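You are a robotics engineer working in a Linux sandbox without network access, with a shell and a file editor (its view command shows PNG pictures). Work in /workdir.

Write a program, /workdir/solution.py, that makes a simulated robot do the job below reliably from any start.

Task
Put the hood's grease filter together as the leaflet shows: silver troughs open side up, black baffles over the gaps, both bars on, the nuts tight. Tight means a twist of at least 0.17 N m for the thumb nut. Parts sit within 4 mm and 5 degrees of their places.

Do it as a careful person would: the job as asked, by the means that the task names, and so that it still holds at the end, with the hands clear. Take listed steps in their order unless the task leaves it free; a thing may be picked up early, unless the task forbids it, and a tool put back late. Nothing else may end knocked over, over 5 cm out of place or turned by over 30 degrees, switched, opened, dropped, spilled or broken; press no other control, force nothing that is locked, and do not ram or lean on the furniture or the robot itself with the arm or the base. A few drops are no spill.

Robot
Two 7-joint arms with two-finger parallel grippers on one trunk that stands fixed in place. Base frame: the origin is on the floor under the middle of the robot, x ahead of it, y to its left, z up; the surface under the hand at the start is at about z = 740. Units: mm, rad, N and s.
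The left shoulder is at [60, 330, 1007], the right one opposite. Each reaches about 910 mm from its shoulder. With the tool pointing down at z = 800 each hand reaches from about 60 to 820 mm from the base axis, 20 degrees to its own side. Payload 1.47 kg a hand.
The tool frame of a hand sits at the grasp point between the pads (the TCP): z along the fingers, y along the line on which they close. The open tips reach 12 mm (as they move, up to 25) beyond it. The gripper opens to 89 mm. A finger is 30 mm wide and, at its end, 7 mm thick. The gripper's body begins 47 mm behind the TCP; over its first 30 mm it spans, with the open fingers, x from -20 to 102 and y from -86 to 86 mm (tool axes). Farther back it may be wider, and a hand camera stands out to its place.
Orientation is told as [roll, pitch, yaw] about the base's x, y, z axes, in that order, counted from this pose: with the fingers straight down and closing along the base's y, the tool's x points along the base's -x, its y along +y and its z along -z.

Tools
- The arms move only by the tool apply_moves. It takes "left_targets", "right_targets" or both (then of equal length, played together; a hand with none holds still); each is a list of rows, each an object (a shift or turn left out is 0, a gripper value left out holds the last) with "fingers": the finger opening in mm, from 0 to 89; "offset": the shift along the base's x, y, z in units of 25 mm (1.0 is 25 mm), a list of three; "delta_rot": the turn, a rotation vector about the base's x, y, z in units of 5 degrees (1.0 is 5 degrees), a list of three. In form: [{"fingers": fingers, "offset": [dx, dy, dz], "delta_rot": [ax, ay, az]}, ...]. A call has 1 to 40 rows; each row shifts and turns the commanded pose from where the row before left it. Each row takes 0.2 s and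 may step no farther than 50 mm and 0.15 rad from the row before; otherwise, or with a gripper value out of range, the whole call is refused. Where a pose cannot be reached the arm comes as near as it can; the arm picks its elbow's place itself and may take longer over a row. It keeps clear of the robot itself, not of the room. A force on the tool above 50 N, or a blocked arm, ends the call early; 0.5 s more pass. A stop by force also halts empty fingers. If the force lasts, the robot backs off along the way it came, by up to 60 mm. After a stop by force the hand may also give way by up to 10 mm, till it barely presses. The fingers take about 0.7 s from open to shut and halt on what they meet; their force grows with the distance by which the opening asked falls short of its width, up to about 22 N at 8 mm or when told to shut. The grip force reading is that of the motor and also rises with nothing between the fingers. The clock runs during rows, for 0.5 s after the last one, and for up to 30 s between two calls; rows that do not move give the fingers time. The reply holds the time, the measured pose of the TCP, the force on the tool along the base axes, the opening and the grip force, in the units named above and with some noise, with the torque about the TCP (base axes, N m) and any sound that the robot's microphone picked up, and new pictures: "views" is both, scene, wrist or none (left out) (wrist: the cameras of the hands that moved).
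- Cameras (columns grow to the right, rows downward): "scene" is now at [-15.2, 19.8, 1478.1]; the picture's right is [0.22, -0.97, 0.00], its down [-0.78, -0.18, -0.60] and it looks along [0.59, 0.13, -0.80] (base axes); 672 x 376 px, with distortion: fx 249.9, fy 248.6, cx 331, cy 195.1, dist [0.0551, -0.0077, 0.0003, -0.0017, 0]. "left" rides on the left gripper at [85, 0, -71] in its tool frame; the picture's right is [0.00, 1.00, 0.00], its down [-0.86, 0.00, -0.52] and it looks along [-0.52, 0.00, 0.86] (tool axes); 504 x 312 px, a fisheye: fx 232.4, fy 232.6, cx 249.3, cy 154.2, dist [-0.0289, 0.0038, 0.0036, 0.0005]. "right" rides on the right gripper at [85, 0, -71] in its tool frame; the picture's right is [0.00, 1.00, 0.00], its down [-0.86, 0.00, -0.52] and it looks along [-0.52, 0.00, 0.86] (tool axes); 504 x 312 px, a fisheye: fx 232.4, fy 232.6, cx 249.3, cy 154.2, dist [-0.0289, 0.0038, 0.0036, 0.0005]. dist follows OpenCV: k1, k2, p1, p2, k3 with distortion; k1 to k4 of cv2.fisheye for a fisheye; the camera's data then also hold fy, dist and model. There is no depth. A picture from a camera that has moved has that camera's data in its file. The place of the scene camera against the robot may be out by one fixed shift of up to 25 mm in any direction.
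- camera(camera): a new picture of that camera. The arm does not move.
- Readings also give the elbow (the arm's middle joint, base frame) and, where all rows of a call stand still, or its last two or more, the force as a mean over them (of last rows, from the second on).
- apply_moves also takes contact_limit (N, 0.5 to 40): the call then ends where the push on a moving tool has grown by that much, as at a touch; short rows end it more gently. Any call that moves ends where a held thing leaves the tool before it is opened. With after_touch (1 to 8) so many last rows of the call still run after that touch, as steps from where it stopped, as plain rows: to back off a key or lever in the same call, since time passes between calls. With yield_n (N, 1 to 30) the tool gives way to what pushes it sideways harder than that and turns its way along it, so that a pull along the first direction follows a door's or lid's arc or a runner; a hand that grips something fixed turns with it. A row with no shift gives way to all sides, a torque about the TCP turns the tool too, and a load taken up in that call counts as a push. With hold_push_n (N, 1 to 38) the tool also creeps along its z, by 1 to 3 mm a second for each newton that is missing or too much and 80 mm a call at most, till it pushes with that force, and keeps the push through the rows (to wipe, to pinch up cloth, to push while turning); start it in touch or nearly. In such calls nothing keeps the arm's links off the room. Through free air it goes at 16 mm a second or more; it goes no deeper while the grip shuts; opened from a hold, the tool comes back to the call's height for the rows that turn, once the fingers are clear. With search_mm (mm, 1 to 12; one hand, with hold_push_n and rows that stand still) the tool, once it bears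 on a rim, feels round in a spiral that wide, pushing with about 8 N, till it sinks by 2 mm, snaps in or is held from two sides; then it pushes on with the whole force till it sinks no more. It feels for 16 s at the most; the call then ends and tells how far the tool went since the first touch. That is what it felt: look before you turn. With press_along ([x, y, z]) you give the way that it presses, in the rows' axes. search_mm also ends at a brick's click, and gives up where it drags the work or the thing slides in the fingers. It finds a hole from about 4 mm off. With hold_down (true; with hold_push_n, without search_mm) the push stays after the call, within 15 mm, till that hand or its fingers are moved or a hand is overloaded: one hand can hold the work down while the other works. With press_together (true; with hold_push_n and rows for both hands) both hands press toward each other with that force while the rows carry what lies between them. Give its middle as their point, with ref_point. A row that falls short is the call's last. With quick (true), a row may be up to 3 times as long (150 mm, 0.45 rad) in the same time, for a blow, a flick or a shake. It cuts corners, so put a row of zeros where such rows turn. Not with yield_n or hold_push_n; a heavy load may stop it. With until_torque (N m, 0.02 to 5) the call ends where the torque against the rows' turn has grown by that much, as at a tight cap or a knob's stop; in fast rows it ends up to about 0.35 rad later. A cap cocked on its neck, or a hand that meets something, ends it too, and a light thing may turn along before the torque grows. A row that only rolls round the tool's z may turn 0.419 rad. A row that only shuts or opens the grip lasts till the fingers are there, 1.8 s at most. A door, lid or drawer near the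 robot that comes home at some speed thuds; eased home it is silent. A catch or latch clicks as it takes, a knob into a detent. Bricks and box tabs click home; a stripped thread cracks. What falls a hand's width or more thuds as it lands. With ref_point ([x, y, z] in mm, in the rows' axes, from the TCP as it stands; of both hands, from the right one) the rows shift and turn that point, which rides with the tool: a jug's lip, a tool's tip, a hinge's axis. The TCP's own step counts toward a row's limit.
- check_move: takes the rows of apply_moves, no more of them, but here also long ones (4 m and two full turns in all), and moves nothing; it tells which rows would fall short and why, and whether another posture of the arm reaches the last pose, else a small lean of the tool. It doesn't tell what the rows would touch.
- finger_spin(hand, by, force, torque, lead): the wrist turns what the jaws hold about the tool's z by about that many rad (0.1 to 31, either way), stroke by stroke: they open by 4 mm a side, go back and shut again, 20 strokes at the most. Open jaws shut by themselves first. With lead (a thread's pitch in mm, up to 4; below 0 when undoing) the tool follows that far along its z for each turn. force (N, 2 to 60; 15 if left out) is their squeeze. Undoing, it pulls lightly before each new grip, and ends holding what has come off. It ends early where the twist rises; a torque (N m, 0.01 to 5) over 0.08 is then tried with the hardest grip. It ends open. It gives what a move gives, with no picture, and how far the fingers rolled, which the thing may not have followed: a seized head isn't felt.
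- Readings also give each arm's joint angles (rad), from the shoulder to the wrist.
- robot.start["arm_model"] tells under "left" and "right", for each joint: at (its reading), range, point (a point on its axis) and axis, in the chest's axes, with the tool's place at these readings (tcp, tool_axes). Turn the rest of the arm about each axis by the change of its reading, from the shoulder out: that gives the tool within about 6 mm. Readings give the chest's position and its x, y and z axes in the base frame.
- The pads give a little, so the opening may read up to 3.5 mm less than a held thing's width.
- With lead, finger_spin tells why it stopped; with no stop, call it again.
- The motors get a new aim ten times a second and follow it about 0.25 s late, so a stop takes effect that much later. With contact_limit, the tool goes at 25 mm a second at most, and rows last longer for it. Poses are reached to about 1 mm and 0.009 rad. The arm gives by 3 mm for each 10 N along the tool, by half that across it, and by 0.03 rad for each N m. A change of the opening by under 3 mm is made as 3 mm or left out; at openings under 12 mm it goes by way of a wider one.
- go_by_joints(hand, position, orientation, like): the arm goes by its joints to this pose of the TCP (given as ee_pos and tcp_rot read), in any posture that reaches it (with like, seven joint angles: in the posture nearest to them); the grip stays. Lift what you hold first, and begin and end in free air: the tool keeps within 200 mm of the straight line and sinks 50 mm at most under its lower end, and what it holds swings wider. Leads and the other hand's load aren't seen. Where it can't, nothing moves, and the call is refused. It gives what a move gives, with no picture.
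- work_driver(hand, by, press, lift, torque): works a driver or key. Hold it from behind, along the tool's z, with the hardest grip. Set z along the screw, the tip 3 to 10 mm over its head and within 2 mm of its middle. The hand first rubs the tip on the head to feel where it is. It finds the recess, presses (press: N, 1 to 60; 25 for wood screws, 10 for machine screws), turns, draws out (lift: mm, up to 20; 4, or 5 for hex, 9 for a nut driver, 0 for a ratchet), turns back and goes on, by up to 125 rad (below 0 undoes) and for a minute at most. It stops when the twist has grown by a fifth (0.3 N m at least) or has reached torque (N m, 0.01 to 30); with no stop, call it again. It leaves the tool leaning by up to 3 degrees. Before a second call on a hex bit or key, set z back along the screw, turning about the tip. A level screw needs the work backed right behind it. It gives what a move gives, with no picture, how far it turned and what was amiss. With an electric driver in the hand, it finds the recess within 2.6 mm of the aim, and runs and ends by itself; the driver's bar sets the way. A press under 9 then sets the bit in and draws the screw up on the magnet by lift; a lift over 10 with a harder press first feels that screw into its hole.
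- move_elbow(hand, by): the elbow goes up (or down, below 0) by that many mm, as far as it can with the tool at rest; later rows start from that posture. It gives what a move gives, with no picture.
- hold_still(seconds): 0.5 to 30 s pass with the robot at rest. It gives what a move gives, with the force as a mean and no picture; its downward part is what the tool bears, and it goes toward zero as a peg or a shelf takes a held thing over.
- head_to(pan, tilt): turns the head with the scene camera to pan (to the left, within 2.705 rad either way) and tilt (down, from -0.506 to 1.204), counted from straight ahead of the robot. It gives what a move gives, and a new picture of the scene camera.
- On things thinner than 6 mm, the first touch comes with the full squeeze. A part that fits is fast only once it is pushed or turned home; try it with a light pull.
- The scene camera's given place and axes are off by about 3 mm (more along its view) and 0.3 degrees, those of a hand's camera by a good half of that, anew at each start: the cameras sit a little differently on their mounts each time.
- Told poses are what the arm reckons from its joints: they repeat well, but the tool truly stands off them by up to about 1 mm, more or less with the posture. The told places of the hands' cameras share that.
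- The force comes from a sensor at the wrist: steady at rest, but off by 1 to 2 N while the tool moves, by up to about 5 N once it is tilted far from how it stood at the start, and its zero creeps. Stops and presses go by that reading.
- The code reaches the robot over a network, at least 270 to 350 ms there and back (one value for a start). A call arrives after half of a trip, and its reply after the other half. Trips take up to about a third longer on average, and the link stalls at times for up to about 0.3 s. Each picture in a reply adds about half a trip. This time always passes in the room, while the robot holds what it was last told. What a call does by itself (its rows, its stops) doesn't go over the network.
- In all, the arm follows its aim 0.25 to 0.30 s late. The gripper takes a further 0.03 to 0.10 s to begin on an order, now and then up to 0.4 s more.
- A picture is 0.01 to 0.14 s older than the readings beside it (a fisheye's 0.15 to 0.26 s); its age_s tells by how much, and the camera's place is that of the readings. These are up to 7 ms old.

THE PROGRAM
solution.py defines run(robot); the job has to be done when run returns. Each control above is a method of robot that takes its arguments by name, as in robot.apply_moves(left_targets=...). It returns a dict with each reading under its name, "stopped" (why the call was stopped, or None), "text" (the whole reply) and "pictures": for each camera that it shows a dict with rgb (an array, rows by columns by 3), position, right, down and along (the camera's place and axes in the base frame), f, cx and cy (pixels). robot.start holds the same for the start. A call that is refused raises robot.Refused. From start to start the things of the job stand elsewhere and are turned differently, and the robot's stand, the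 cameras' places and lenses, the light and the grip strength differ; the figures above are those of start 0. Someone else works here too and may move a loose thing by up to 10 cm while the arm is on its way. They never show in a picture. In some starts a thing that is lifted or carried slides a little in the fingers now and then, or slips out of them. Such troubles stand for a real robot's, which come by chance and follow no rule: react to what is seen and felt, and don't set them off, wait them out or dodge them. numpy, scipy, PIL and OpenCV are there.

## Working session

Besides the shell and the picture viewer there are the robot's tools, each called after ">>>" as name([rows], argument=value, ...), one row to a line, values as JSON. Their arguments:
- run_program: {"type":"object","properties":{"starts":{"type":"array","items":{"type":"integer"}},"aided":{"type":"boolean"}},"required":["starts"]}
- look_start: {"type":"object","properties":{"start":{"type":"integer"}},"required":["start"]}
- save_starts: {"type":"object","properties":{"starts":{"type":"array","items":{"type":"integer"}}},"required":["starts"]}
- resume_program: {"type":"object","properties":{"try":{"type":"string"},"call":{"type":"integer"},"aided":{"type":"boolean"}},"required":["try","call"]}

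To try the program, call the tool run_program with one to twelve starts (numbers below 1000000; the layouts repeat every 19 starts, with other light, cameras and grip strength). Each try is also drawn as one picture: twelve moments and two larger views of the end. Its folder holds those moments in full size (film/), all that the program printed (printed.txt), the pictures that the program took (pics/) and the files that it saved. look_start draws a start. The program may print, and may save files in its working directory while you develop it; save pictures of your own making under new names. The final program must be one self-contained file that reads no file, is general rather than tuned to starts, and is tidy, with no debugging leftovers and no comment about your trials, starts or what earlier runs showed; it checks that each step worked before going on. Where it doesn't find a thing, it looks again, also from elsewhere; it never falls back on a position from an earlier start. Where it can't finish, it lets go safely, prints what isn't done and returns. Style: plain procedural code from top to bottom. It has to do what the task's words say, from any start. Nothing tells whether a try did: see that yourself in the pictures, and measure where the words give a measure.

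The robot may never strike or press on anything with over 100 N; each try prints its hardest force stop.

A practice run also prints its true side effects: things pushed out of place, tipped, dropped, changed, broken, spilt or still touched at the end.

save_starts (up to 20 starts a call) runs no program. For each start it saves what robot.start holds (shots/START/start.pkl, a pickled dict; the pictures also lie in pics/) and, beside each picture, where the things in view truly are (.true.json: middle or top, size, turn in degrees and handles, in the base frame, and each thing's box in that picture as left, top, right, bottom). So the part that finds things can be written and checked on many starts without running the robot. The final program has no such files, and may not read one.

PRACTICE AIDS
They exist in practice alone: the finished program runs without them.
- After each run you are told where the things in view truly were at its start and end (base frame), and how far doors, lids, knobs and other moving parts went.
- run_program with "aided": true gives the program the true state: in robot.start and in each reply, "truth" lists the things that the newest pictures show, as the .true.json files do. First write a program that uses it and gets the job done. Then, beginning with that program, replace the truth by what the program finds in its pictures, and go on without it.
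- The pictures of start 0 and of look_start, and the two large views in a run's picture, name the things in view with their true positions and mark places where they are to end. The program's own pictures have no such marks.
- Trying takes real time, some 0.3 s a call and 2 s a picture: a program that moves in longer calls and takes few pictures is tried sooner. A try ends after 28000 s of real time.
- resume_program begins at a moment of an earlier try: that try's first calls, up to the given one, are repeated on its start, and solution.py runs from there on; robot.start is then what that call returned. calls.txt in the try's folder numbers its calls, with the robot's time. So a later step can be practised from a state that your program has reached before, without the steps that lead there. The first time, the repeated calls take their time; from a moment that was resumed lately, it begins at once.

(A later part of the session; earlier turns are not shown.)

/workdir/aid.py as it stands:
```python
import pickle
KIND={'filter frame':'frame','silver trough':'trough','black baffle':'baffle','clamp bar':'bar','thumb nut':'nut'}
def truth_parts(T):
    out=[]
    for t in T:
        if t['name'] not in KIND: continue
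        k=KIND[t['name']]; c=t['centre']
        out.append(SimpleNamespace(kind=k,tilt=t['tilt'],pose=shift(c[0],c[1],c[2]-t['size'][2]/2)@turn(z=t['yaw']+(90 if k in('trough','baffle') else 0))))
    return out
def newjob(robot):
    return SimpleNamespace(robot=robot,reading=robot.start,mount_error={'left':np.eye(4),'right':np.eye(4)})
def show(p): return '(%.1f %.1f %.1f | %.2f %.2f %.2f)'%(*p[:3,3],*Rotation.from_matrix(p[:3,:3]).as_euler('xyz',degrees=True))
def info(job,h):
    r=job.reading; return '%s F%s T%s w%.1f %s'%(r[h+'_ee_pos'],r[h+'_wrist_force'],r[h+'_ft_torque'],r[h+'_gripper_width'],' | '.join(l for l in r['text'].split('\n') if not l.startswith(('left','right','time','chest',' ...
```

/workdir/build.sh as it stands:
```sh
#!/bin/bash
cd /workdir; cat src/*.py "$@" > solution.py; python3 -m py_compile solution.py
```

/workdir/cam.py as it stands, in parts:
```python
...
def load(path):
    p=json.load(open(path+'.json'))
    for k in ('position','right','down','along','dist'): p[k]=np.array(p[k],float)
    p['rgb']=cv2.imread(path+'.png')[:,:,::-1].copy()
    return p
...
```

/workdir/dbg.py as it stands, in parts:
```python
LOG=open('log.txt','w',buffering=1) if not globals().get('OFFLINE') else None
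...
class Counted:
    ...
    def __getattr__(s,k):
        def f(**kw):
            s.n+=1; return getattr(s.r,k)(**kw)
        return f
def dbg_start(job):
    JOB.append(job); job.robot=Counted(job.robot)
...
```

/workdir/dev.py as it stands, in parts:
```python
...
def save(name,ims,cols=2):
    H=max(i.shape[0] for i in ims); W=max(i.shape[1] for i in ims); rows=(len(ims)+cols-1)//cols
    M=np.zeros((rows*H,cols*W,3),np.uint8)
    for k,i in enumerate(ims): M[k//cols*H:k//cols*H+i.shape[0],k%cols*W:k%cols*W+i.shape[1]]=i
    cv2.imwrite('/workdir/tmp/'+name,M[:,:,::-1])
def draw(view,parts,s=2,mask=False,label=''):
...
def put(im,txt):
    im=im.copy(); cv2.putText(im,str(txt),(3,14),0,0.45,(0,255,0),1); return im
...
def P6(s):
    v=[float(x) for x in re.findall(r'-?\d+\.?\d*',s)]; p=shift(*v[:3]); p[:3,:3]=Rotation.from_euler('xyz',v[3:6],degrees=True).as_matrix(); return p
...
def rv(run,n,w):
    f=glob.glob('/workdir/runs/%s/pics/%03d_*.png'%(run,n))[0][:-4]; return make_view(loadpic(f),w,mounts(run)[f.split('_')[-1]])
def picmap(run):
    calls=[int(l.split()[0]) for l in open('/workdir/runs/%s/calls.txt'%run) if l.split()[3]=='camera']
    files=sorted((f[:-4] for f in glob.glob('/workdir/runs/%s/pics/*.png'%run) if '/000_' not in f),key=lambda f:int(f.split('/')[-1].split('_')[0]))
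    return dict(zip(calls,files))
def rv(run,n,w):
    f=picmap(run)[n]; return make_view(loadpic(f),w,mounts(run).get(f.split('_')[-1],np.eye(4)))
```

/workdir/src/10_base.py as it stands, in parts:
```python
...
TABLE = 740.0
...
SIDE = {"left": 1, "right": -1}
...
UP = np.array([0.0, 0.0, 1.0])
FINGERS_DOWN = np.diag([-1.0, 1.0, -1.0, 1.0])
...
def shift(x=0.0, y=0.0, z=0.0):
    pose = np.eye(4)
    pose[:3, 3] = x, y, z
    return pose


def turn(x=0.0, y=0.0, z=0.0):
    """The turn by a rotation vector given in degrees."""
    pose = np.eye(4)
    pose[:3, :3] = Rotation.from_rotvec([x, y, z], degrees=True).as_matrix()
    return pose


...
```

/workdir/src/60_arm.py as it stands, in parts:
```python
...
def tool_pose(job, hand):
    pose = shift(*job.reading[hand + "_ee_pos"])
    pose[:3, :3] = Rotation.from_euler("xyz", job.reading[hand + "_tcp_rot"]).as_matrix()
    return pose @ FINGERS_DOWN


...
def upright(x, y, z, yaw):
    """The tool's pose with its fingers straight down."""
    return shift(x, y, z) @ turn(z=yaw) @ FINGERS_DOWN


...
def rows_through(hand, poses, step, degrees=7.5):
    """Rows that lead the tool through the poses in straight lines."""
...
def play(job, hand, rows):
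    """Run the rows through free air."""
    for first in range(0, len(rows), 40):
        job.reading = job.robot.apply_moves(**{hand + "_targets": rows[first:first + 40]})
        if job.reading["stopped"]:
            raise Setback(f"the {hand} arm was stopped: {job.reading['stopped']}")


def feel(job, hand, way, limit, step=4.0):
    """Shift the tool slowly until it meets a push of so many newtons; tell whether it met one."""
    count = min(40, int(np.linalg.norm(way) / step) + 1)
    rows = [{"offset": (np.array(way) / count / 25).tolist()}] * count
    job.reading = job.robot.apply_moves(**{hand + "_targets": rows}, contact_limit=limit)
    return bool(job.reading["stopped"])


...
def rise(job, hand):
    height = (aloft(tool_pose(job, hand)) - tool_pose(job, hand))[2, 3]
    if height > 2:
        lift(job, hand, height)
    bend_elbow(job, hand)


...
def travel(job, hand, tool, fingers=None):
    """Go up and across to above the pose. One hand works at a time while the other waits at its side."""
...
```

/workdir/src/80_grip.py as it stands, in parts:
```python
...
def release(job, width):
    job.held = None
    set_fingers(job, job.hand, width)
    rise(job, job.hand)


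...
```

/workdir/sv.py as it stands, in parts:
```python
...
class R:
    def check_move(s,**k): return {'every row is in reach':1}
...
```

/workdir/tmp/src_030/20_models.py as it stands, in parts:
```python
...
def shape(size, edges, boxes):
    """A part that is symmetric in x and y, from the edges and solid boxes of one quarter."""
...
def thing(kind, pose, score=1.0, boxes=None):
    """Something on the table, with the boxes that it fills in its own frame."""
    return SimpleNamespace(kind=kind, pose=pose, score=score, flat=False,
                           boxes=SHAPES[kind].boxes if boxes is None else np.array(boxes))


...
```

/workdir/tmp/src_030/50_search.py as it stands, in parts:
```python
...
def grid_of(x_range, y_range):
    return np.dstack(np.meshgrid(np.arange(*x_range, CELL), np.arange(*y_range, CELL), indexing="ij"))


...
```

```bash
cd /workdir && grep -v " aim " runs/035_start198/log.txt | awk '$1>=395 && $1<=700' | cut -c1-190
```

```text
 396   704    laid 0.3 [591.8, 127.7, 796.7] F[-0.2, 0.3, 1.8] T[-0.01, -0.01, 0.0] w12.0 stopped in row 8 (left 
 400   709    seat bar 0 (0.6 0.1 0.4 | -0.12 0.23 -0.44) 0.82
 404   714    frame (582.3 43.5 739.8 | -0.00 0.00 173.45) 0.89 
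 404   714    seat bar 0 (-0.1 -0.3 0.3 | 0.01 0.05 -0.47) 0.77
 404   714    seat bar 1 (-0.3 -0.6 1.0 | 0.00 0.21 0.07) 0.76
 412   734 examine right nut (468.6 -291.8 746.3 | -0.30 43.99 -179.99) 0.86 
 413   734    grip w25/38 room 5.0 shallow 0.0 exact 0 cost -5.7
 415   741    near (453.4 -291.9 771.6 | 0.00 25.00 -179.56) seen 0.81 0.3
 418   748    shut [452.0, -292.3, 771.4] F[0.5, 0.3, 0.4] T[-0.08, 0.08, -0.02] w24.8 
 422   760    down (382.3 -49.8 768.8 | 0.00 -18.99 -90.00) above 1.2 True
 429   777    SHORT (392.0 -68.0 832.4 | 0.00 0.00 -50.00) [383.7, -66.8, 832.3] F[0.3, 0.2, 0.2] T[-0.05, 0.04, 0.0] w88.8 
 430   777 examine right nut (383.9 -53.8 741.0 | 2.10 -2.50 -0.06) 0.97 
 433   777    grip w25/38 room 5.0 shallow 0.0 exact 1 cost -10.5
 435   782    near (383.3 -54.1 769.9 | 0.00 0.00 -90.00) seen 0.78 0.5
 439   789    shut [383.4, -54.3, 769.7] F[0.3, 0.6, 0.1] T[-0.07, 0.05, -0.01] w24.4 
 442   797    BENT [0.34, 1.419, 1.353, 0.433, 1.834, -1.62, -2.45] [0.082, 1.312, 1.335, 0.972, 1.922, -1.525, -2.196] [543.2, -65.1, 834.9] F[0.6, 0.2, -0.6] T[-0.05, 0.08, -0.01] w24.4 
 444   800    BENT [0.33, 1.407, 1.323, 0.424, 1.866, -1.621, -2.32] [0.091, 1.265, 1.246, 0.944, 2.014, -1.497, -2.089] [546.9, -71.9, 840.7] F[0.1, 0.2, -0.5] T[-0.05, 0.01, -0.01] w24.4 
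 444   800    SHORT (695.3 -55.0 833.9 | 0.00 0.00 120.00) [546.9, -71.9, 840.7] F[0.1, 0.2, -0.5] T[-0.05, 0.01, -0.01] w24.4 
 447   804    BENT [0.33, 1.398, 1.3, 0.401, 1.885, -1.623, -2.663] [0.059, 1.288, 1.323, 0.963, 1.944, -1.529, -2.396] [550.5, -78.0, 845.2] F[0.7, 0.6, -0.4] T[-0.09, 0.08, -0.01] w24.4 
 448   806    SHORT (695.3 -55.0 833.9 | 0.00 0.00 -60.00) [570.6, -74.6, 844.1] F[0.3, 0.4, -0.6] T[-0.05, 0.03, -0.01] w24.4 
 449   806    hold (-0.8 0.0 30.0 | 0.02 -0.22 -0.00) 0.88
 449   806    frame (582.2 43.5 740.0 | 0.00 0.00 173.33) 0.73 
 452   810    truth []
 455   817    down (382.2 -55.7 765.4 | 0.00 0.22 -90.00) above 4.1 True
 458   822    SHORT (490.0 -435.0 950.0 | 0.00 0.00 -90.00) [402.4, -129.8, 849.1] F[0.4, 0.1, 0.0] T[-0.02, 0.06, -0.02] w88.8 
 460   824    SHORT (650.0 -345.0 950.0 | 0.00 0.00 -90.00) [403.3, -131.5, 850.3] F[0.7, 0.8, -0.2] T[-0.13, 0.09, 0.0] w88.8 
 462   826    SHORT (490.0 -215.0 950.0 | 0.00 0.00 -90.00) [404.7, -133.0, 852.4] F[0.7, 0.3, 0.1] T[-0.06, 0.09, 0.0] w88.8 
 464   827    SHORT (650.0 -85.0 950.0 | 0.00 0.00 -90.00) [406.7, -132.2, 853.1] F[0.6, 0.3, 0.1] T[-0.05, 0.08, -0.01] w88.8 
 466   829    SHORT (490.0 45.0 950.0 | 0.00 0.00 -90.00) [410.5, -116.9, 860.9] F[0.4, 0.5, 0.0] T[-0.07, 0.06, -0.02] w88.8 
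 468   831    SHORT (400.0 -400.0 1000.0 | 0.00 0.00 -90.00) [408.6, -133.4, 868.9] F[0.9, 0.2, 0.2] T[-0.04, 0.11, -0.01] w88.8 
 479   849 stock frame (582.7 44.1 740.0 | -0.00 -0.00 173.81) 0.99 ['0.99', '0.78', '0.70'] leaflet [ 950. -348.] 0.99 2
 479   849     trough 
 479   849     baffle 
 479   849     bar 
 479   849     nut (472,-232,744|0.90) (514,-154,744|0.83) (456,-112,744|0.79) (972,228,771|0.51)
 487   881 examine right nut (473.7 -229.8 748.4 | -0.93 -2.24 0.02) 0.91 
 488   881    grip w25/38 room 5.0 shallow 0.0 exact 1 cost -10.5
 490   888    near (473.2 -229.7 777.9 | 0.00 0.00 180.00) seen 0.82 0.4
 495   896    shut [473.0, -230.4, 777.5] F[0.4, 0.3, 0.3] T[-0.05, 0.05, 0.0] w24.8 
 500   908    hold (-1.0 -0.0 29.7 | -0.01 -0.39 0.00) 0.76
 500   908    frame (582.3 44.3 740.1 | 0.00 0.00 173.61) 0.71 
 504   914    tap [0. 3.] 777.9 True [0.4, 0.4, 0.5] -0.3
 509   921    tap [0. 0.] 777.7 True [0.6, 0.2, 0.2] -0.3
 514   928    tap [-1.4  0. ] 777.7 True [0.3, -0.2, 0.5] -0.2
 517   932    tap [1.4 0. ] 776.1 True [0.5, 0.1, -0.2] -0.6
 521   938    tap [1.4 0. ] 774.6 True [-0.1, -0.5, 0.4] -0.3
 522  1001    spin [694.7, -54.4, 801.0] F[0.7, 0.1, 0.2] T[-0.04, 0.09, 0.01] w37.7 fingers rolled: 19.722 | strokes: 7
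 523  1062    spin [695.1, -54.3, 798.3] F[0.7, 0.2, 0.1] T[-0.06, 0.08, 0.0] w37.7 fingers rolled: 15.708 | strokes: 6
 524  1086    spin [694.0, -53.4, 797.0] F[0.1, 0.0, 0.1] T[-0.02, 0.0, 0.0] w37.7 fingers rolled: 2.409 | strokes: 3 | stopped: the twist at the wrist rose to the torque asked for
 531  1101    frame (582.3 44.3 740.4 | 0.00 0.01 173.48) 0.76 
 531  1101    seat nut 2 (0.1 0.1 0.5 | -0.96 -0.37 0.00) 0.82
 537  1116 examine right nut (459.5 -119.5 740.9 | -2.69 0.16 -0.00) 0.94 
 538  1116    grip w25/38 room 5.0 shallow 0.0 exact 1 cost -10.5
 540  1121    near (459.6 -119.1 769.9 | 0.00 0.00 -105.00) seen 0.83 0.2
 545  1130    shut [460.9, -119.1, 772.9] F[1.8, -0.7, 2.5] T[-0.05, -0.01, -0.01] w23.9 
 550  1143    hold (0.7 0.1 31.2 | 0.04 0.49 0.00) 0.75
 550  1143    frame (582.9 44.8 739.9 | 0.00 -0.01 173.60) 0.69 
 554  1150    tap [0. 3.] 780.0 True [0.7, 0.1, 0.1] -0.5
 559  1156    tap [0. 0.] 777.0 True [0.4, 0.2, 0.0] -0.5
 560  1221    spin [450.6, -29.4, 805.6] F[0.2, 0.2, 0.0] T[-0.05, 0.02, 0.0] w37.7 fingers rolled: 20.071 | strokes: 7
 561  1282    spin [450.2, -30.0, 803.8] F[0.3, 0.1, 0.2] T[-0.05, 0.04, 0.01] w37.7 fingers rolled: 15.708 | strokes: 6
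 562  1306    spin [449.8, -29.8, 804.0] F[0.2, 0.0, 0.3] T[-0.03, 0.02, 0.0] w37.7 fingers rolled: 2.304 | strokes: 3 | stopped: the twist at the wrist rose to the torque asked for
 569  1322    frame (581.1 43.2 739.9 | 0.00 -0.01 174.02) 0.74 
 569  1322    seat nut 0 (-0.1 -0.2 0.1 | -1.01 -0.30 0.00) 0.69
 575  1337 examine right nut (509.7 -155.6 748.2 | -3.15 -0.78 0.03) 0.93 
 576  1337    grip w25/38 room 5.0 shallow 0.0 exact 1 cost -10.5
 578  1341    near (509.5 -154.9 777.9 | 0.00 0.00 -75.00) seen 0.81 0.2
 583  1350    shut [509.5, -154.5, 777.2] F[0.3, -0.1, 0.0] T[-0.01, 0.03, 0.0] w24.4 
 588  1364    hold (-0.0 0.1 29.9 | 0.03 -0.13 -0.00) 0.76
 588  1364    frame (580.8 42.2 739.9 | -0.00 -0.01 173.66) 0.72 
 592  1370    tap [0. 3.] 779.3 True [0.5, -0.2, 0.3] -0.6
 595  1374    tap [0. 0.] 776.2 True [0.0, 0.1, 0.2] -0.3
 596  1439    spin [467.7, 139.8, 802.3] F[0.1, -0.6, -0.1] T[0.06, -0.01, 0.01] w37.7 fingers rolled: 19.548 | strokes: 7
 597  1500    spin [467.5, 139.9, 798.9] F[0.1, 0.1, 0.1] T[-0.05, -0.02, 0.02] w37.7 fingers rolled: 15.708 | strokes: 6
 598  1524    spin [467.3, 139.0, 799.1] F[0.3, 0.1, 0.2] T[-0.04, 0.02, 0.03] w37.7 fingers rolled: 2.321 | strokes: 3 | stopped: the twist at the wrist rose to the torque asked for
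 605  1541    frame (580.6 41.4 739.9 | -0.00 0.00 173.70) 0.68 
 605  1541    seat nut 1 (-0.2 -0.5 0.5 | 0.04 0.67 0.00) 0.76
 608  1554 SETBACK the left arm was stopped: stopped in row 27 (left hand): the force on the tool passed its limit at 50 N (the readings are from after the stop); the commanded pose is now t
 608  1554    truth []
 631  1593 stock frame (581.1 41.9 740.0 | -0.00 0.00 173.91) 0.98 ['0.98', '0.78', '0.73'] leaflet [ 950. -348.] 0.99 3
 631  1593     trough 
 631  1593     baffle 
 631  1593     bar 
 631  1593     nut (470,-680,771|0.70)
 637  1620 examine right nut (470.7 -711.6 799.6 | -2.23 45.20 -179.89) 0.51 
 637  1620 SETBACK the nut is not where it was seen | [479.1, -690.7, 863.1] F[0.2, 0.1, -0.1] T[-0.06, 0.01, 0.03] w88.3 stops so far: 1, the hardest at 50 N
 637  1620    truth []
 660  1657 stock frame (581.1 42.4 740.0 | -0.00 -0.00 173.85) 1.00 ['1.00', '0.68', '0.69'] leaflet [ 950. -348.] 0.99 3
 660  1657     trough 
 660  1657     baffle 
 660  1657     bar 
 660  1657     nut (958,184,762|0.46)
 661  1676 SETBACK the left arm was stopped: stopped in row 27 (left hand): the force on the tool passed its limit at 50 N (the readings are from after the stop); the commanded pose is now t
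 661  1676    truth []
 684  1715 stock frame (580.8 42.7 740.0 | 0.00 -0.00 173.89) 0.96 ['0.96', '0.76', '0.69'] leaflet [ 950. -348.] 0.99 3
 684  1715     trough 
 684  1715     baffle 
 684  1715     bar 
 684  1715     nut (466,-680,771|0.90)
 690  1743 examine right nut (471.9 -711.8 806.4 | -179.03 77.67 0.83) 0.51 
 690  1743 SETBACK the nut is not where it was seen | [475.2, -691.3, 863.8] F[0.2, 0.6, -0.2] T[-0.11, 0.01, 0.03] w88.3 stops so far: 2, the hardest at 50 N
 690  1743    truth []
```

```bash
cd /workdir
cp -r src tmp/src_035; cat exp13.py exp15.py; python3 - <<'E'
import pickle
s=pickle.load(open('/workdir/shots/0/start.pkl','rb'))
import json
m=s['arm_model']
for h in m:
    print(h, m[h] if not isinstance(m[h],dict) else json.dumps(m[h],default=str)[:1800])
E
grep -h "BENT\|SHORT" runs/035_*/log.txt | wc -l; for d in runs/035_*; do echo $d $(grep -c BENT $d/log.txt) $(grep -c SHORT $d/log.txt); done
```

```text
def run(robot):
    job = SimpleNamespace(robot=robot, reading=robot.start, hand='left', held=None, frame=None, home=None, leaflet=None,
                          boards=[], bare=None, loose=[], filled=[], doubts=[], calibrated=set(), checked=set(),
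                          mount_error={hand: np.eye(4) for hand in SIDE}, white={hand: 0.0 for hand in SIDE})
    dbg_start(job)
    travel(job,'left',upright(520,480,950,90),89)
    print(job.reading['left_joint angles'], info(job,'left'))
    for k,far in enumerate((upright(800,330,860,90),upright(790,450,860,90),upright(800,250,900,90),upright(770,330,900,130),upright(810,330,880,200))):
        travel(job,'left',far)
        print(k,'%.0f'%stretch('left',far),job.reading['left_joint angles'][3], info(job,'left')[:24],end=' -> ')
        travel(job,'left',upright(600,330,900,90))
        print(job.reading['left_joint angles'][3], info(job,'left')[:24])


def run(robot):
    job = SimpleNamespace(robot=robot, reading=robot.start, hand=None, held=None, frame=None, home=None, leaflet=None,
                          boards=[], bare=None, loose=[], filled=[], doubts=[], calibrated=set(), checked=set(),
                          mount_error={hand: np.eye(4) for hand in SIDE}, white={hand: 0.0 for hand in SIDE})
    dbg_start(job)
    def nuts(hand):
        look(job,hand); return [t for t in job.seen_truth if t['name']=='thumb nut']
    park(job,'left'); park(job,'right')
    travel(job,'left',upright(560,80,950,90),89)
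    for t in nuts('left'):
        c=np.array(t['centre'],float)
        hand=min(SIDE,key=lambda h:apart(shoulder(h),shift(*c)))
        tool=shift(c[0],c[1],769)@turn(z=90*SIDE[hand])@inverse(usual_hold('nut'))
        def yaw(): return min(nuts(hand),key=lambda u:np.linalg.norm(c-u['centre']))['yaw']
        out=[]
        for torque in (0.17,0.19):
            travel(job,hand,shift(z=50)@tool,38); y0=yaw()
            aim(job,hand,np.eye(4),shift(z=20)@tool); feel(job,hand,-20*UP,4)
            job.reading=robot.finger_spin(hand=hand,by=3,force=15,torque=torque,lead=1.0); why=job.reading['stopped']
            release(job,38); unwind(job,hand); travel(job,hand,shift(z=50)@tool,38)
            out.append((torque,y0,yaw(),why and why[-24:]))
        print(c,out)
    park(job,job.hand)
left {"at": [0.66288, -0.19024, -0.20263, 2.15409, -0.04346, 1.1767, -2.6611], "range": [[-3.05433, 3.05433], [-2.02458, 2.05949], [-3.05433, 3.05433], [-0.05236, 3.15905], [-3.05433, 3.05433], [-1.65806, 3.10669], [-3.05433, 3.05433]], "point": [[60.0, 330.0, 0.0], [60.0, 330.0, 0.0], [16.3, 364.1, 287.7], [62.7, 341.3, 297.4], [370.9, 184.6, 236.5], [370.9, 184.6, 236.5], [438.2, 149.7, 139.3]], "axis": [[0.0, 0.0, -1.0], [0.6154, 0.7882, 0.0], [0.149, -0.1163, -0.982], [0.447, 0.8937, -0.0381], [-0.8182, 0.4257, 0.3864], [0.4623, 0.8867, 0.002], [0.0015, -0.003, 1.0]], "slides": [false, false, false, false, false, false, false], "tcp": [438.0, 150.2, -10.5], "tool_axes": [[-1.0, 0.0, 0.0015], [0.0, 1.0, 0.003], [-0.0015, 0.003, -1.0]]}
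right {"at": [1.12748, -0.53843, -0.63582, 2.13524, -0.31102, 1.46014, -2.54417], "range": [[-3.05433, 3.05433], [-2.02458, 2.05949], [-3.05433, 3.05433], [-0.05236, 3.15905], [-3.05433, 3.05433], [-1.65806, 3.10669], [-3.05433, 3.05433]], "point": [[60.0, -330.0, 0.0], [60.0, -330.0, 0.0], [-4.4, -465.7, 251.6], [39.3, -446.3, 273.2], [340.7, -269.7, 308.6], [340.7, -269.7, 308.6], [403.4, -226.8, 211.6]], "axis": [[0.0, 0.0, 1.0], [-0.9033, 0.429, 0.0], [-0.22, -0.4632, 0.8585], [-0.508, 0.8057, 0.3045], [0.8213, 0.5597, -0.1108], [-0.5631, 0.8264, 0.0004], [-0.0005, 0.0001, -1.0]], "slides": [false, false, false, false, false, false, false], "tcp": [403.4, -226.8, 61.8], "tool_axes": [[-1.0, -0.0008, 0.0005], [-0.0008, 1.0, 0.0001], [-0.0005, 0.0001, -1.0]]}
22
runs/035_start190 0 0
runs/035_start192 0 0
runs/035_start193 0 0
runs/035_start194 0 0
runs/035_start198 3 9
runs/035_start199 0 0
runs/035_start201 0 0
runs/035_start203 0 0
runs/035_start204 0 0
runs/035_start207 2 8
runs/035_start209 0 0
runs/035_start212 0 0
```

```bash
cd /workdir && python3 - <<'E'
s=open('dbg.py').read()
s=s.replace("""            s.n+=1; return getattr(s.r,k)(**kw)
""","""            s.n+=1; r=getattr(s.r,k)(**kw)
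            if JLOG and k not in ('check_move','camera'):
                for h in SIDE:
                    if h+'_targets' in kw or kw.get('hand')==h: JLOG.write('%4d %s %s %s %s %s %s\\n'%(s.n,k[:5],h,r[h+'_ee_pos'],r[h+'_tcp_rot'],r[h+'_joint angles'],r[h+'_elbow']))
            return r
""")
s=s.replace("JOB=[]","JLOG=open('joints.txt','w',buffering=1) if LOG else None\nJOB=[]")
s+='''
def dbg_state(job):
    if LOG:
        d={k:v for k,v in vars(job).items() if k not in ('robot','reading','bare')}
        d['bare']=np.packbits(job.bare.mask) if job.bare else None
        pickle.dump(d,open('state_%04d.pkl'%job.robot.n,'wb'))
def dbg_load(job,path):
    d=pickle.load(open(path,'rb')); grid=grid_of((150,1000),(-680,760))
    d['bare']=SimpleNamespace(grid=grid,mask=np.unpackbits(d['bare'])[:grid[...,0].size].reshape(grid.shape[:2])>0)
    vars(job).update(d)
def fresh(robot,**kw):
    job = SimpleNamespace(robot=robot, reading=robot.start, hand=None, held=None, frame=None, home=None, leaflet=None,
                          boards=[], bare=None, loose=[], filled=[], doubts=[], calibrated=set(), checked=set(),
                          mount_error={hand: np.eye(4) for hand in SIDE}, white={hand: 0.0 for hand in SIDE})
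    vars(job).update(kw); dbg_start(job); return job
'''
open('dbg.py','w').write(s)
E
cat > exp16.py <<'E'
def run(robot):
    job=fresh(robot,hand='right',leaflet=thing("leaflet", shift(830,40,TABLE) @ turn(y=30), 1, [((-3, -225, -20), (300, 225, 330))]))
    print(job.reading['right_joint angles'])
    def P(x,y,z,p,yaw): return shift(x,y,z)@turn(z=yaw)@turn(y=p)@FINGERS_DOWN
    rise(job,'right')
    t=P(382.3,-49.8,768.8,-18.99,-90)
    travel(job,'right',t); print(job.reading['right_joint angles'])
    feel(job,'right',(t-tool_pose(job,'right'))[:3,3]-4*UP,3); print(job.reading['right_joint angles'])
    release(job,49)
    m=np.array([382.3,-55,749.4])
    for yaw in (250,150,50):
        t=upright(*m+83*UP,-yaw)@shift(-15)
        rows=rows_through('right',[tool_pose(job,'right'),t],30)
        print(robot.check_move(right_targets=rows))
        for k in range(0,len(rows),4):
            play(job,'right',rows[k:k+4]); print(yaw,job.reading['right_ee_pos'],job.reading['right_tcp_rot'],job.reading['right_joint angles'],job.reading['right_elbow'])
E
./build.sh aid.py dbg.py exp16.py
```

```text
(no output)
```

>>> resume_program(try="035_start198", call=418)

```text
start 198: the program ran to its end; ended at 790 s after 22 calls; force stops 0; side effects: none; picture: runs/036_start198/film.png
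truly, at the start (base frame, mm): filter frame middle [582.0, 44.0, 759.0], turned -7.0 degrees; silver trough middle [454.0, 329.0, 752.0], turned 0.0 degrees; silver trough middle [550.0, 286.0, 756.0], turned 3.0 degrees; silver trough middle [625.0, 315.0, 756.0], turned 0.0 degrees; silver trough middle [685.0, 315.0, 756.0], turned 0.0 degrees; silver trough middle [765.0, 265.0, 756.0], turned 176.0 degrees; black baffle middle [565.0, -235.0, 755.0], turned 0.0 degrees; black baffle middle [625.0, -235.0, 755.0], turned 0.0 degrees; black baffle middle [685.0, -235.0, 755.0], turned 0.0 degrees; black baffle middle [745.0, -235.0, 755.0], turned 0.0 degrees; clamp bar middle [630.0, 453.0, 759.0], turned 0.0 degrees; clamp bar middle [630.0, -373.0, 759.0], turned 0.0 degrees; thumb nut middle [459.0, -120.0, 747.0], turned -118.0 degrees; thumb nut middle [473.0, -230.0, 755.0], turned -126.0 degrees; thumb nut middle [463.0, -293.0, 751.0], turned 168.0 degrees; thumb nut middle [509.0, -156.0, 755.0], turned 57.0 degrees
truly, at the end (base frame, mm): filter frame middle [582.0, 43.0, 759.0], turned -7.0 degrees; silver trough middle [677.0, 32.0, 752.0], turned -7.0 degrees; silver trough middle [630.0, 37.0, 752.0], turned -6.0 degrees; silver trough middle [582.0, 43.0, 752.0], turned -7.0 degrees; silver trough middle [535.0, 49.0, 752.0], turned -7.0 degrees; silver trough middle [486.0, 54.0, 752.0], turned -7.0 degrees; black baffle middle [604.0, 41.0, 757.0], turned -6.0 degrees; black baffle middle [560.0, 46.0, 757.0], turned -7.0 degrees; black baffle middle [511.0, 52.0, 757.0], turned -6.0 degrees; black baffle middle [653.0, 35.0, 757.0], turned 174.0 degrees; clamp bar middle [592.0, 128.0, 775.0], turned -7.0 degrees; clamp bar middle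 [573.0, -41.0, 775.0], turned -6.0 degrees; thumb nut middle [459.0, -120.0, 747.0], turned -118.0 degrees; thumb nut middle [473.0, -230.0, 755.0], turned -126.0 degrees; thumb nut middle [384.0, -55.0, 747.0], turned -99.0 degrees; thumb nut middle [509.0, -156.0, 755.0], turned 57.0 degrees
 0.208, 0.728, 2.782, 0.831, -0.33, -0.592]
[0.138, 1.225, 1.319, 1.599, 1.944, -1.655, -3.061]
[0.164, 1.299, 1.237, 1.599, 1.88, -1.573, -3.044]
{'stopped': None, 'text': 'every row is in reach', 'every row is in reach': '', 'pictures': {}}
250 [382.0, -47.6, 828.3] [0.127, -0.246, -2.054] [0.134, 1.11, 1.232, 1.625, 2.049, -1.52, -2.646] [321.1, -245.0, 1122.0]
250 [381.7, -45.9, 829.8] [0.178, -0.133, -2.513] [0.141, 0.99, 1.133, 1.649, 2.164, -1.384, -2.248] [308.0, -246.1, 1149.1]
250 [380.3, -44.7, 829.9] [0.165, -0.025, -2.971] [0.134, 0.904, 1.075, 1.691, 2.241, -1.276, -1.824] [296.9, -251.0, 1168.9]
250 [379.9, -42.9, 831.0] [0.103, 0.03, 2.852] [0.129, 0.826, 1.016, 1.717, 2.332, -1.175, -1.428] [286.0, -255.9, 1185.0]
250 [379.0, -41.3, 831.5] [0.038, 0.038, 2.389] [0.136, 0.745, 0.946, 1.747, 2.426, -1.077, -1.037] [272.9, -258.0, 1201.0]
250 [378.7, -40.0, 832.4] [-0.002, 0.003, 1.918] [0.152, 0.674, 0.867, 1.772, 2.531, -0.99, -0.654] [260.9, -259.1, 1215.1]
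{'stopped': None, 'text': 'every row is in reach', 'every row is in reach': '', 'pictures': {}}
150 [375.5, -46.0, 832.4] [-0.002, 0.004, 2.421] [0.066, 0.702, 0.977, 1.817, 2.45, -1.005, -1.091] [268.0, -271.7, 1211.8]
150 [372.3, -52.5, 832.1] [0.0, 0.0, 2.921] [-0.024, 0.757, 1.108, 1.862, 2.351, -1.044, -1.508] [279.2, -287.8, 1203.9]
150 [370.0, -58.9, 832.7] [-0.001, 0.0, -2.862] [-0.106, 0.824, 1.227, 1.908, 2.253, -1.093, -1.927] [291.0, -305.3, 1192.9]
150 [369.0, -61.6, 833.0] [-0.002, 0.0, -2.609] [-0.138, 0.862, 1.279, 1.927, 2.204, -1.124, -2.142] [297.2, -312.1, 1186.1]
{'stopped': None, 'text': 'right hand would fall short: row 10, 11, 12, 13, 14 (row 10: joint 6, 7 at its end (1 is at the shoulder); short by 2.0 mm and 0.087 rad; another posture of the arm reaches the last pose)', 'right hand would fall short': 'row 10, 11, 12, 13, 14 (row 10: joint 6, 7 at its end (1 is at the shoulder); short by 2.0 mm and 0.087 rad; another posture of the arm reaches the last pose)', 'pictures': {}}
50 [375.0, -62.8, 832.1] [-0.002, -0.002, -2.115] [-0.164, 0.944, 1.34, 1.92, 2.128, -1.189, -2.599] [309.9, -320.1, 1169.1]
50 [380.8, -64.3, 832.4] [-0.002, 0.0, -1.618] [-0.19, 1.037, 1.41, 1.915, 2.044, -1.264, -3.06] [322.2, -327.9, 1149.0]
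50 [381.9, -64.6, 832.2] [0.002, 0.0, -1.463] [-0.208, 1.477, 1.696, 1.955, 1.705, -1.649, -3.061] [355.9, -339.0, 1041.0]
50 [380.6, -64.7, 832.1] [0.004, -0.002, -1.463] [-0.208, 1.475, 1.695, 1.96, 1.705, -1.649, -3.056] [355.1, -339.0, 1042.0]
```

```bash
cd /workdir && awk '($1>=613 && $1<=627) || ($1>=845 && $1<=857)' runs/035_start207/log.txt | cut -c1-170; grep " cal " runs/035_start207/log.txt; grep -v " aim " runs/035_start207/log.txt | awk '$1>=1130 && $1<=1225' | cut -c1-150 | grep -v "trough\|baffle\|bar "; cat > t26.py <<'E'
exec(open('dev.py').read())
run='035_start207'
pm=picmap(run); print([k for k in pm if 610<k<620 or 840<k<850])
ims=[]
for n,fr,h in ((616,'(610.4 149.4 740.7 | -0.00 -0.01 91.19)','(-1.4 0.1 29.8 | 0.00 -0.06 -0.00)'),(618,'(610.4 149.4 740.7 | -0.00 -0.01 91.19)','(-1.4 0.1 29.8 | 0.00 -0.06 -0.00)')):
    v=rv(run,n,24.8); ims.append(draw(v,[('frame',P6(fr)),('nut',v.tool@P6(h)@FINGERS_DOWN)],2))
save('a.png',ims,1)
E
python3 t26.py
```

```text
 613  1397    shut [538.0, -92.9, 777.2] F[-0.3, -1.1, -0.5] T[0.17, -0.05, 0.0] w24.8 
 618  1409    hold (-1.4 0.1 29.8 | 0.00 -0.06 -0.00) 0.71
 618  1409    frame (610.4 149.4 740.7 | -0.00 -0.01 91.19) 0.63 
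 620  1412    aim 0.7 (-0.2 0.0 0.7 | 0.17 -0.18 -0.10)
 621  1415    tap [0. 3.] 775.2 True [0.4, -0.5, 0.7] -0.9
 625  1419    aim 0.4 (-0.7 -0.6 -0.4 | -0.12 0.34 0.01)
 626  1421    tap [0. 0.] 778.1 True [-0.3, -0.7, -0.5] -0.8
 847  1759    hold (-1.5 0.1 29.6 | 0.03 -0.29 -0.00) 0.72
 847  1759    frame (601.8 150.9 740.3 | 0.00 -0.01 92.86) 0.67 
 850  1763    aim 0.4 (-0.4 -0.3 0.0 | -0.14 -0.12 0.30)
 851  1766    tap [0. 3.] 774.8 True [-0.2, -0.3, -0.2] -0.5
 855  1770    aim 0.4 (0.3 -0.5 -0.3 | -0.14 -0.12 -0.22)
 856  1772    tap [0. 0.] 777.9 True [-0.4, -0.5, -0.5] -0.6
  30    68 cal right (-1.7 -0.3 -0.3 | 0.01 -0.05 -0.00) (640.2 139.4 740.0 | -0.01 0.02 89.99) [0.86 0.86 0.85]
  38    89 cal left (1.0 -0.7 -1.0 | 0.02 -0.08 -0.06) (641.1 141.1 740.0 | -0.00 0.03 90.30) [0.69 0.75 0.74]
1130  2336 examine left nut (517.4 21.5 768.0 | -0.68 12.52 0.05) 0.93 
1130  2336 SETBACK the nut is not where it was seen | [527.2, 33.4, 863.7] F[-0.3, 0.1, -0.3] T[0.0, -0.07, 0.04] w88.8 
1130  2336    truth []
1153  2378 stock frame (599.1 148.9 740.0 | -0.00 -0.00 93.55) 0.95 ['0.95', '0.75', '0.72'] leaflet [835. 446.] 1.00 3
1153  2378     nut (466,-28,744|0.89) (520,20,762|0.90)
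1161  2410 examine left nut (461.3 -28.3 739.6 | 6.12 10.64 179.19) 0.89 
1162  2410    grip w25/38 room 5.0 shallow 0.0 exact 0 cost -7.0
1164  2416    near (458.1 -26.4 769.2 | 0.00 5.00 149.04) seen 0.71 1.3
1167  2422    shut [458.8, -26.7, 769.5] F[-0.1, 0.0, -0.3] T[0.04, -0.04, 0.04] w24.0 
1171  2431    down (459.1 321.3 767.0 | 0.00 -7.26 90.00) above 4.1 True
1179  2449 examine left nut (460.0 326.9 741.0 | -7.60 -1.40 0.08) 0.91 
1180  2449    grip w25/38 room 5.0 shallow 0.0 exact 1 cost -10.5
1182  2454    near (459.6 328.5 769.9 | 0.00 0.00 120.00) seen 0.81 0.7
1185  2460    shut [459.0, 328.1, 770.0] F[-0.4, -0.3, -0.2] T[0.07, -0.07, 0.04] w24.0 
1190  2473    hold (-1.0 0.1 29.9 | 0.03 -0.14 -0.00) 0.76
1190  2473    frame (598.6 149.2 740.5 | 0.00 -0.01 93.78) 0.66 
1194  2479    tap [0. 3.] 777.3 True [-0.3, -0.1, -0.7] -0.7
1199  2486    tap [0. 0.] 778.2 True [-0.3, -0.5, 0.2] -0.6
1204  2493    tap [0.  1.8] 775.1 True [-0.5, -0.1, -0.4] -0.7
1205  2554    spin [503.0, 266.1, 803.5] F[-0.6, -0.2, -0.4] T[0.04, -0.1, 0.03] w37.5 fingers rolled: 17.802 | strokes: 7
1206  2614    spin [502.0, 266.3, 802.6] F[-0.4, -0.3, 0.0] T[0.05, -0.07, 0.02] w37.5 fingers rolled: 15.533 | strokes: 6
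1207  2648    spin [502.0, 266.4, 801.7] F[-0.5, -0.4, -0.1] T[0.08, -0.11, 0.02] w37.5 fingers rolled: 4.503 | strokes: 4 | stopped: the twist at the
1214  2660    frame (595.9 149.6 740.5 | 0.01 -0.01 93.70) 0.59 
1214  2660    seat nut 0 (-0.9 0.6 0.8 | -0.65 -0.51 0.00) 0.66
1220  2675 examine left nut (519.0 18.9 768.8 | -3.92 12.38 60.42) 0.93 
1220  2675 SETBACK the nut is not where it was seen | [528.8, 32.7, 859.8] F[-0.1, -0.4, -0.1] T[0.08, -0.02, 0.03] w88.8 
1220  2675    truth []
[616, 618, 845, 847]
```

View /workdir/tmp/a.png

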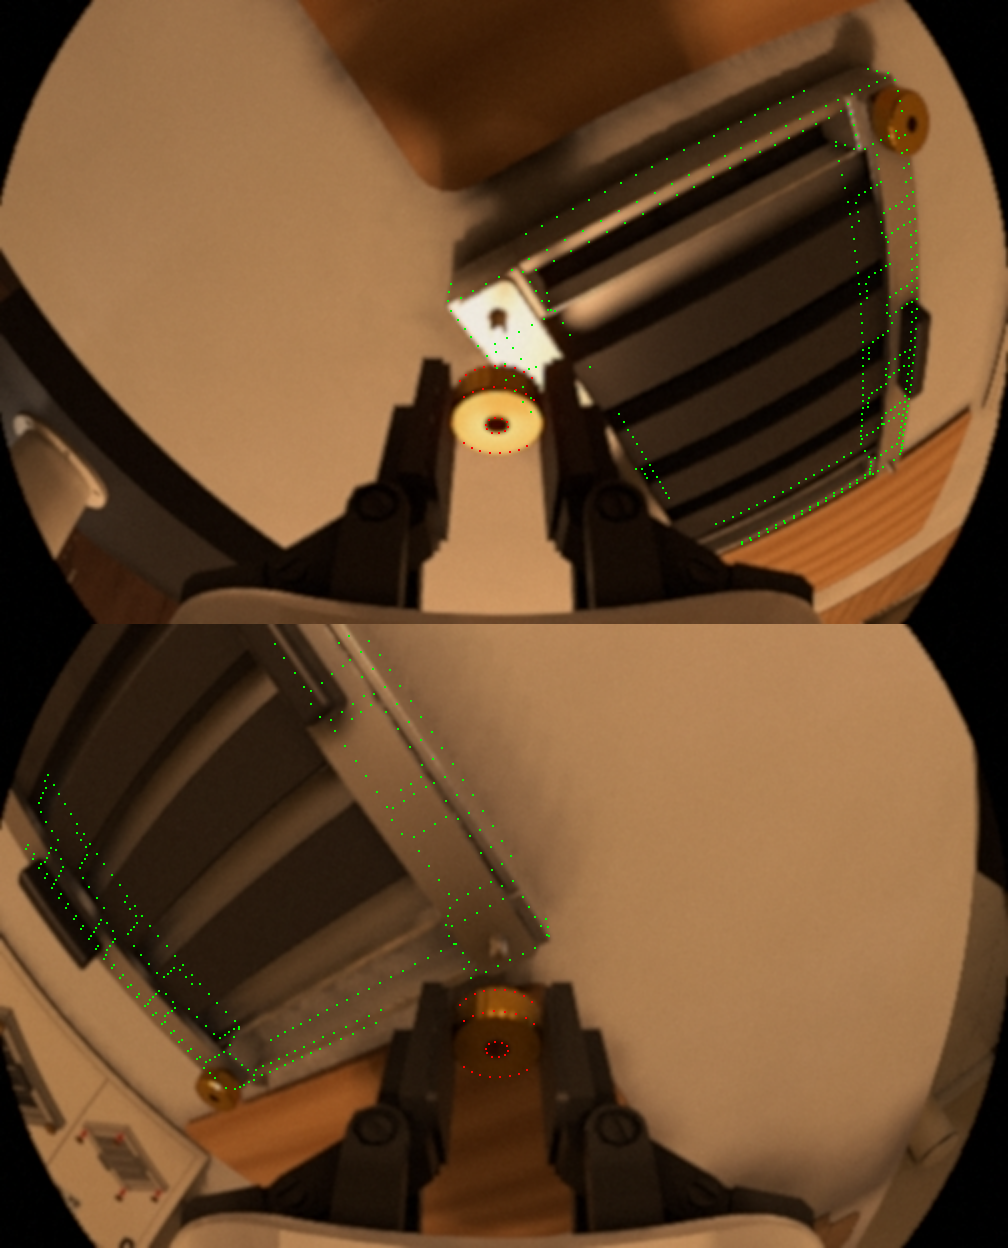

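```bash
cd /workdir && cat > t27.py <<'E'
import glob,re,numpy as np
S=[]
for f in sorted(glob.glob('runs/02[4-8]_*/log.txt')+glob.glob('runs/035_*/log.txt')):
    cur=[]
    for l in open(f):
        w=l.split()
        if len(w)<3: continue
        if w[2]=='tap':
            v=[float(x) for x in re.findall(r'-?\d+\.?\d*',l[l.index('['):])]; cur.append(v)
        elif w[2] in('spin','SETBACK') and cur:
            S.append((f,cur,w[2],'shut on nothing' in l)); cur=[]
print(len(S))
d=np.array([max(t[2] for t in c)-c[-1][2] for f,c,e,n in S if e=='spin' and not n]); print('depth',np.percentile(d,[0,2,10,50,90,98,100]).round(1), np.sort(d)[-8:].round(1))
top=np.array([max(t[2] for t in c) for f,c,e,n in S]); print('top',np.percentile(top,[0,2,10,50,90,98,100]).round(1))
p=np.array([c[-1][:2] for f,c,e,n in S if e=='spin' and not n]); print('where',p.mean(0).round(2),p.std(0).round(2),np.abs(p).max(0))
print('count',np.bincount([len(c) for f,c,e,n in S]))
for f,c,e,n in S:
    t=max(x[2] for x in c)
    if len(c)>7 or t-c[0][2]>1: print(f[5:17],e,n,' '.join('(%.1f,%.1f|%.1f)'%(x[0],x[1],t-x[2]) for x in c[:14]))
E
python3 t27.py; cat > t28.py <<'E'
exec(open('dev.py').read())
ims=[]
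for run,n in (('035_start194',326),('035_start204',383),('035_start204',479)):
    pm=picmap(run); 
    for k in [k for k in sorted(pm) if k<=n][-3:]: ims.append(put(rv(run,k,89).rgb,(run,k)))
save('a.png',ims,3)
E
python3 t28.py
```

```text
137
depth [2.4 2.6 2.9 3.1 3.3 3.4 3.6] [3.3 3.3 3.3 3.3 3.4 3.4 3.4 3.6]
top [776.9 777.3 777.6 778.  778.6 780.3 782.9]
where [0.3 0.1] [0.62 0.47] [2. 2.]
count [ 0  0 69 19 18  7  7  4  1  2  2  2  0  1  0  0  1  0  0  0  0  1  0  0
  0  0  0  0  0  0  0  0  0  0  0  0  1  2]
024_start14/ spin True (3.0,0.0|0.0) (0.0,0.0|0.9) (-0.8,0.0|1.6) (-0.4,0.7|0.3) (-0.4,-0.7|0.8) (-1.2,-0.7|0.8) (-1.6,0.0|0.2) (-1.2,0.7|0.4) (-0.8,-1.4|3.0)
024_start15/ spin False (3.0,0.0|0.0) (0.0,0.0|0.6) (-0.8,0.0|1.1) (-0.4,0.7|0.2) (-0.4,-0.7|1.0) (-1.2,-0.7|0.1) (-1.6,0.0|0.0) (-0.8,-1.4|0.1) (0.4,-0.7|1.2) (0.0,-1.4|1.3) (0.8,-1.4|3.3)
024_start7/l spin False (3.0,0.0|0.0) (0.0,0.0|0.5) (-0.8,0.0|0.0) (0.8,0.0|0.2) (-0.4,0.7|0.1) (-0.4,-0.7|0.2) (0.4,0.7|0.3) (0.4,-0.7|0.9) (1.2,-0.7|3.0)
024_start7/l SETBACK False (3.0,0.0|3.3) (0.0,0.0|0.0) (-0.8,0.0|0.2) (0.8,0.0|0.1) (-0.4,0.7|0.1) (-0.4,-0.7|0.1) (0.4,0.7|0.1) (0.4,-0.7|0.0) (-1.2,0.7|0.1) (-1.2,-0.7|0.2) (1.2,0.7|0.2) (1.2,-0.7|0.1) (0.0,1.4|0.0) (0.0,-1.4|0.2)
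024_start7/l SETBACK False (3.0,0.0|3.4) (0.0,0.0|0.2) (-0.8,0.0|0.4) (0.8,0.0|0.1) (-0.4,0.7|0.0) (-0.4,-0.7|0.2) (0.4,0.7|0.4) (0.4,-0.7|0.5) (1.2,-0.7|0.3) (0.0,-1.4|0.6) (0.8,-1.4|0.3) (-0.8,-1.4|0.4) (0.4,-2.1|0.4) (-1.2,-0.7|0.5)
024_start9/l spin False (3.0,0.0|3.2) (0.0,0.0|0.0) (-0.8,0.0|0.2) (0.8,0.0|0.2) (-0.4,0.7|0.1) (-0.4,-0.7|0.0) (0.4,0.7|0.1) (0.4,-0.7|0.6) (1.2,-0.7|1.6) (1.6,-1.4|0.6) (2.0,-0.7|3.1)
025_start40/ spin False (0.0,3.0|0.3) (0.0,0.0|0.6) (-1.2,0.0|0.0) (1.0,0.0|3.3) (1.0,0.4|0.1) (0.8,-0.8|3.1) (0.8,-0.8|0.0) (1.4,-0.6|0.2) (0.2,-0.8|0.7) (0.4,0.2|3.2)
025_start42/ spin False (0.0,3.0|0.2) (0.0,0.0|0.1) (-1.6,0.0|0.1) (1.6,0.0|0.6) (1.0,-1.0|0.1) (1.0,1.0|3.1) (1.2,1.2|0.7) (0.4,1.0|0.0) (1.8,0.8|0.4) (0.8,0.4|0.1) (1.4,1.8|3.1) (1.8,1.6|1.0) (1.0,2.0|2.4)
025_start42/ spin False (0.0,3.0|0.0) (0.0,0.0|0.8) (0.8,0.0|0.3) (-0.8,0.0|0.1) (0.2,-1.0|0.1) (0.2,1.0|0.9) (-0.6,1.0|0.9) (0.4,1.0|3.0)
025_start49/ spin False (0.0,3.0|0.1) (0.0,0.0|0.0) (-1.6,0.0|0.0) (1.6,0.0|0.0) (0.0,-1.4|0.2) (0.2,1.4|3.2) (-0.4,1.4|0.1) (1.0,1.4|0.3) (0.2,0.6|0.0) (-1.6,-1.6|0.1) (1.6,-1.6|0.2) (2.6,1.2|0.2) (-2.2,1.4|0.1) (3.0,-0.6|0.4)
035_start201 spin False (0.0,3.0|0.1) (0.0,0.0|0.0) (-1.6,0.0|0.3) (1.6,0.0|0.3) (0.8,-1.2|0.1) (0.8,1.2|0.7) (-0.4,1.2|0.6) (0.2,0.4|0.2) (1.6,1.4|1.4) (1.8,1.2|3.2)
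035_start207 SETBACK False (0.0,3.0|3.2) (0.0,0.0|0.3) (-1.6,0.0|0.1) (1.4,0.0|0.3) (0.2,1.2|0.3) (0.2,-1.2|0.1) (0.0,2.8|0.2) (1.8,1.2|0.3) (-1.2,1.4|0.2) (2.2,-1.0|0.4) (3.0,0.2|0.1) (-1.4,-1.4|0.5) (-2.8,-1.0|0.4) (-3.0,0.6|0.4)
035_start207 spin True (0.0,3.0|3.2) (0.0,0.0|0.1) (-1.6,0.0|0.2) (1.6,0.0|0.3) (0.0,2.8|0.0) (0.6,-1.2|0.2) (0.8,1.2|0.1) (-1.0,-1.2|0.3) (-1.0,1.2|0.3) (2.2,-1.2|0.0) (2.6,0.8|0.3) (-2.6,-1.0|0.3) (-2.8,0.8|0.4) (-0.2,0.0|0.4)
```

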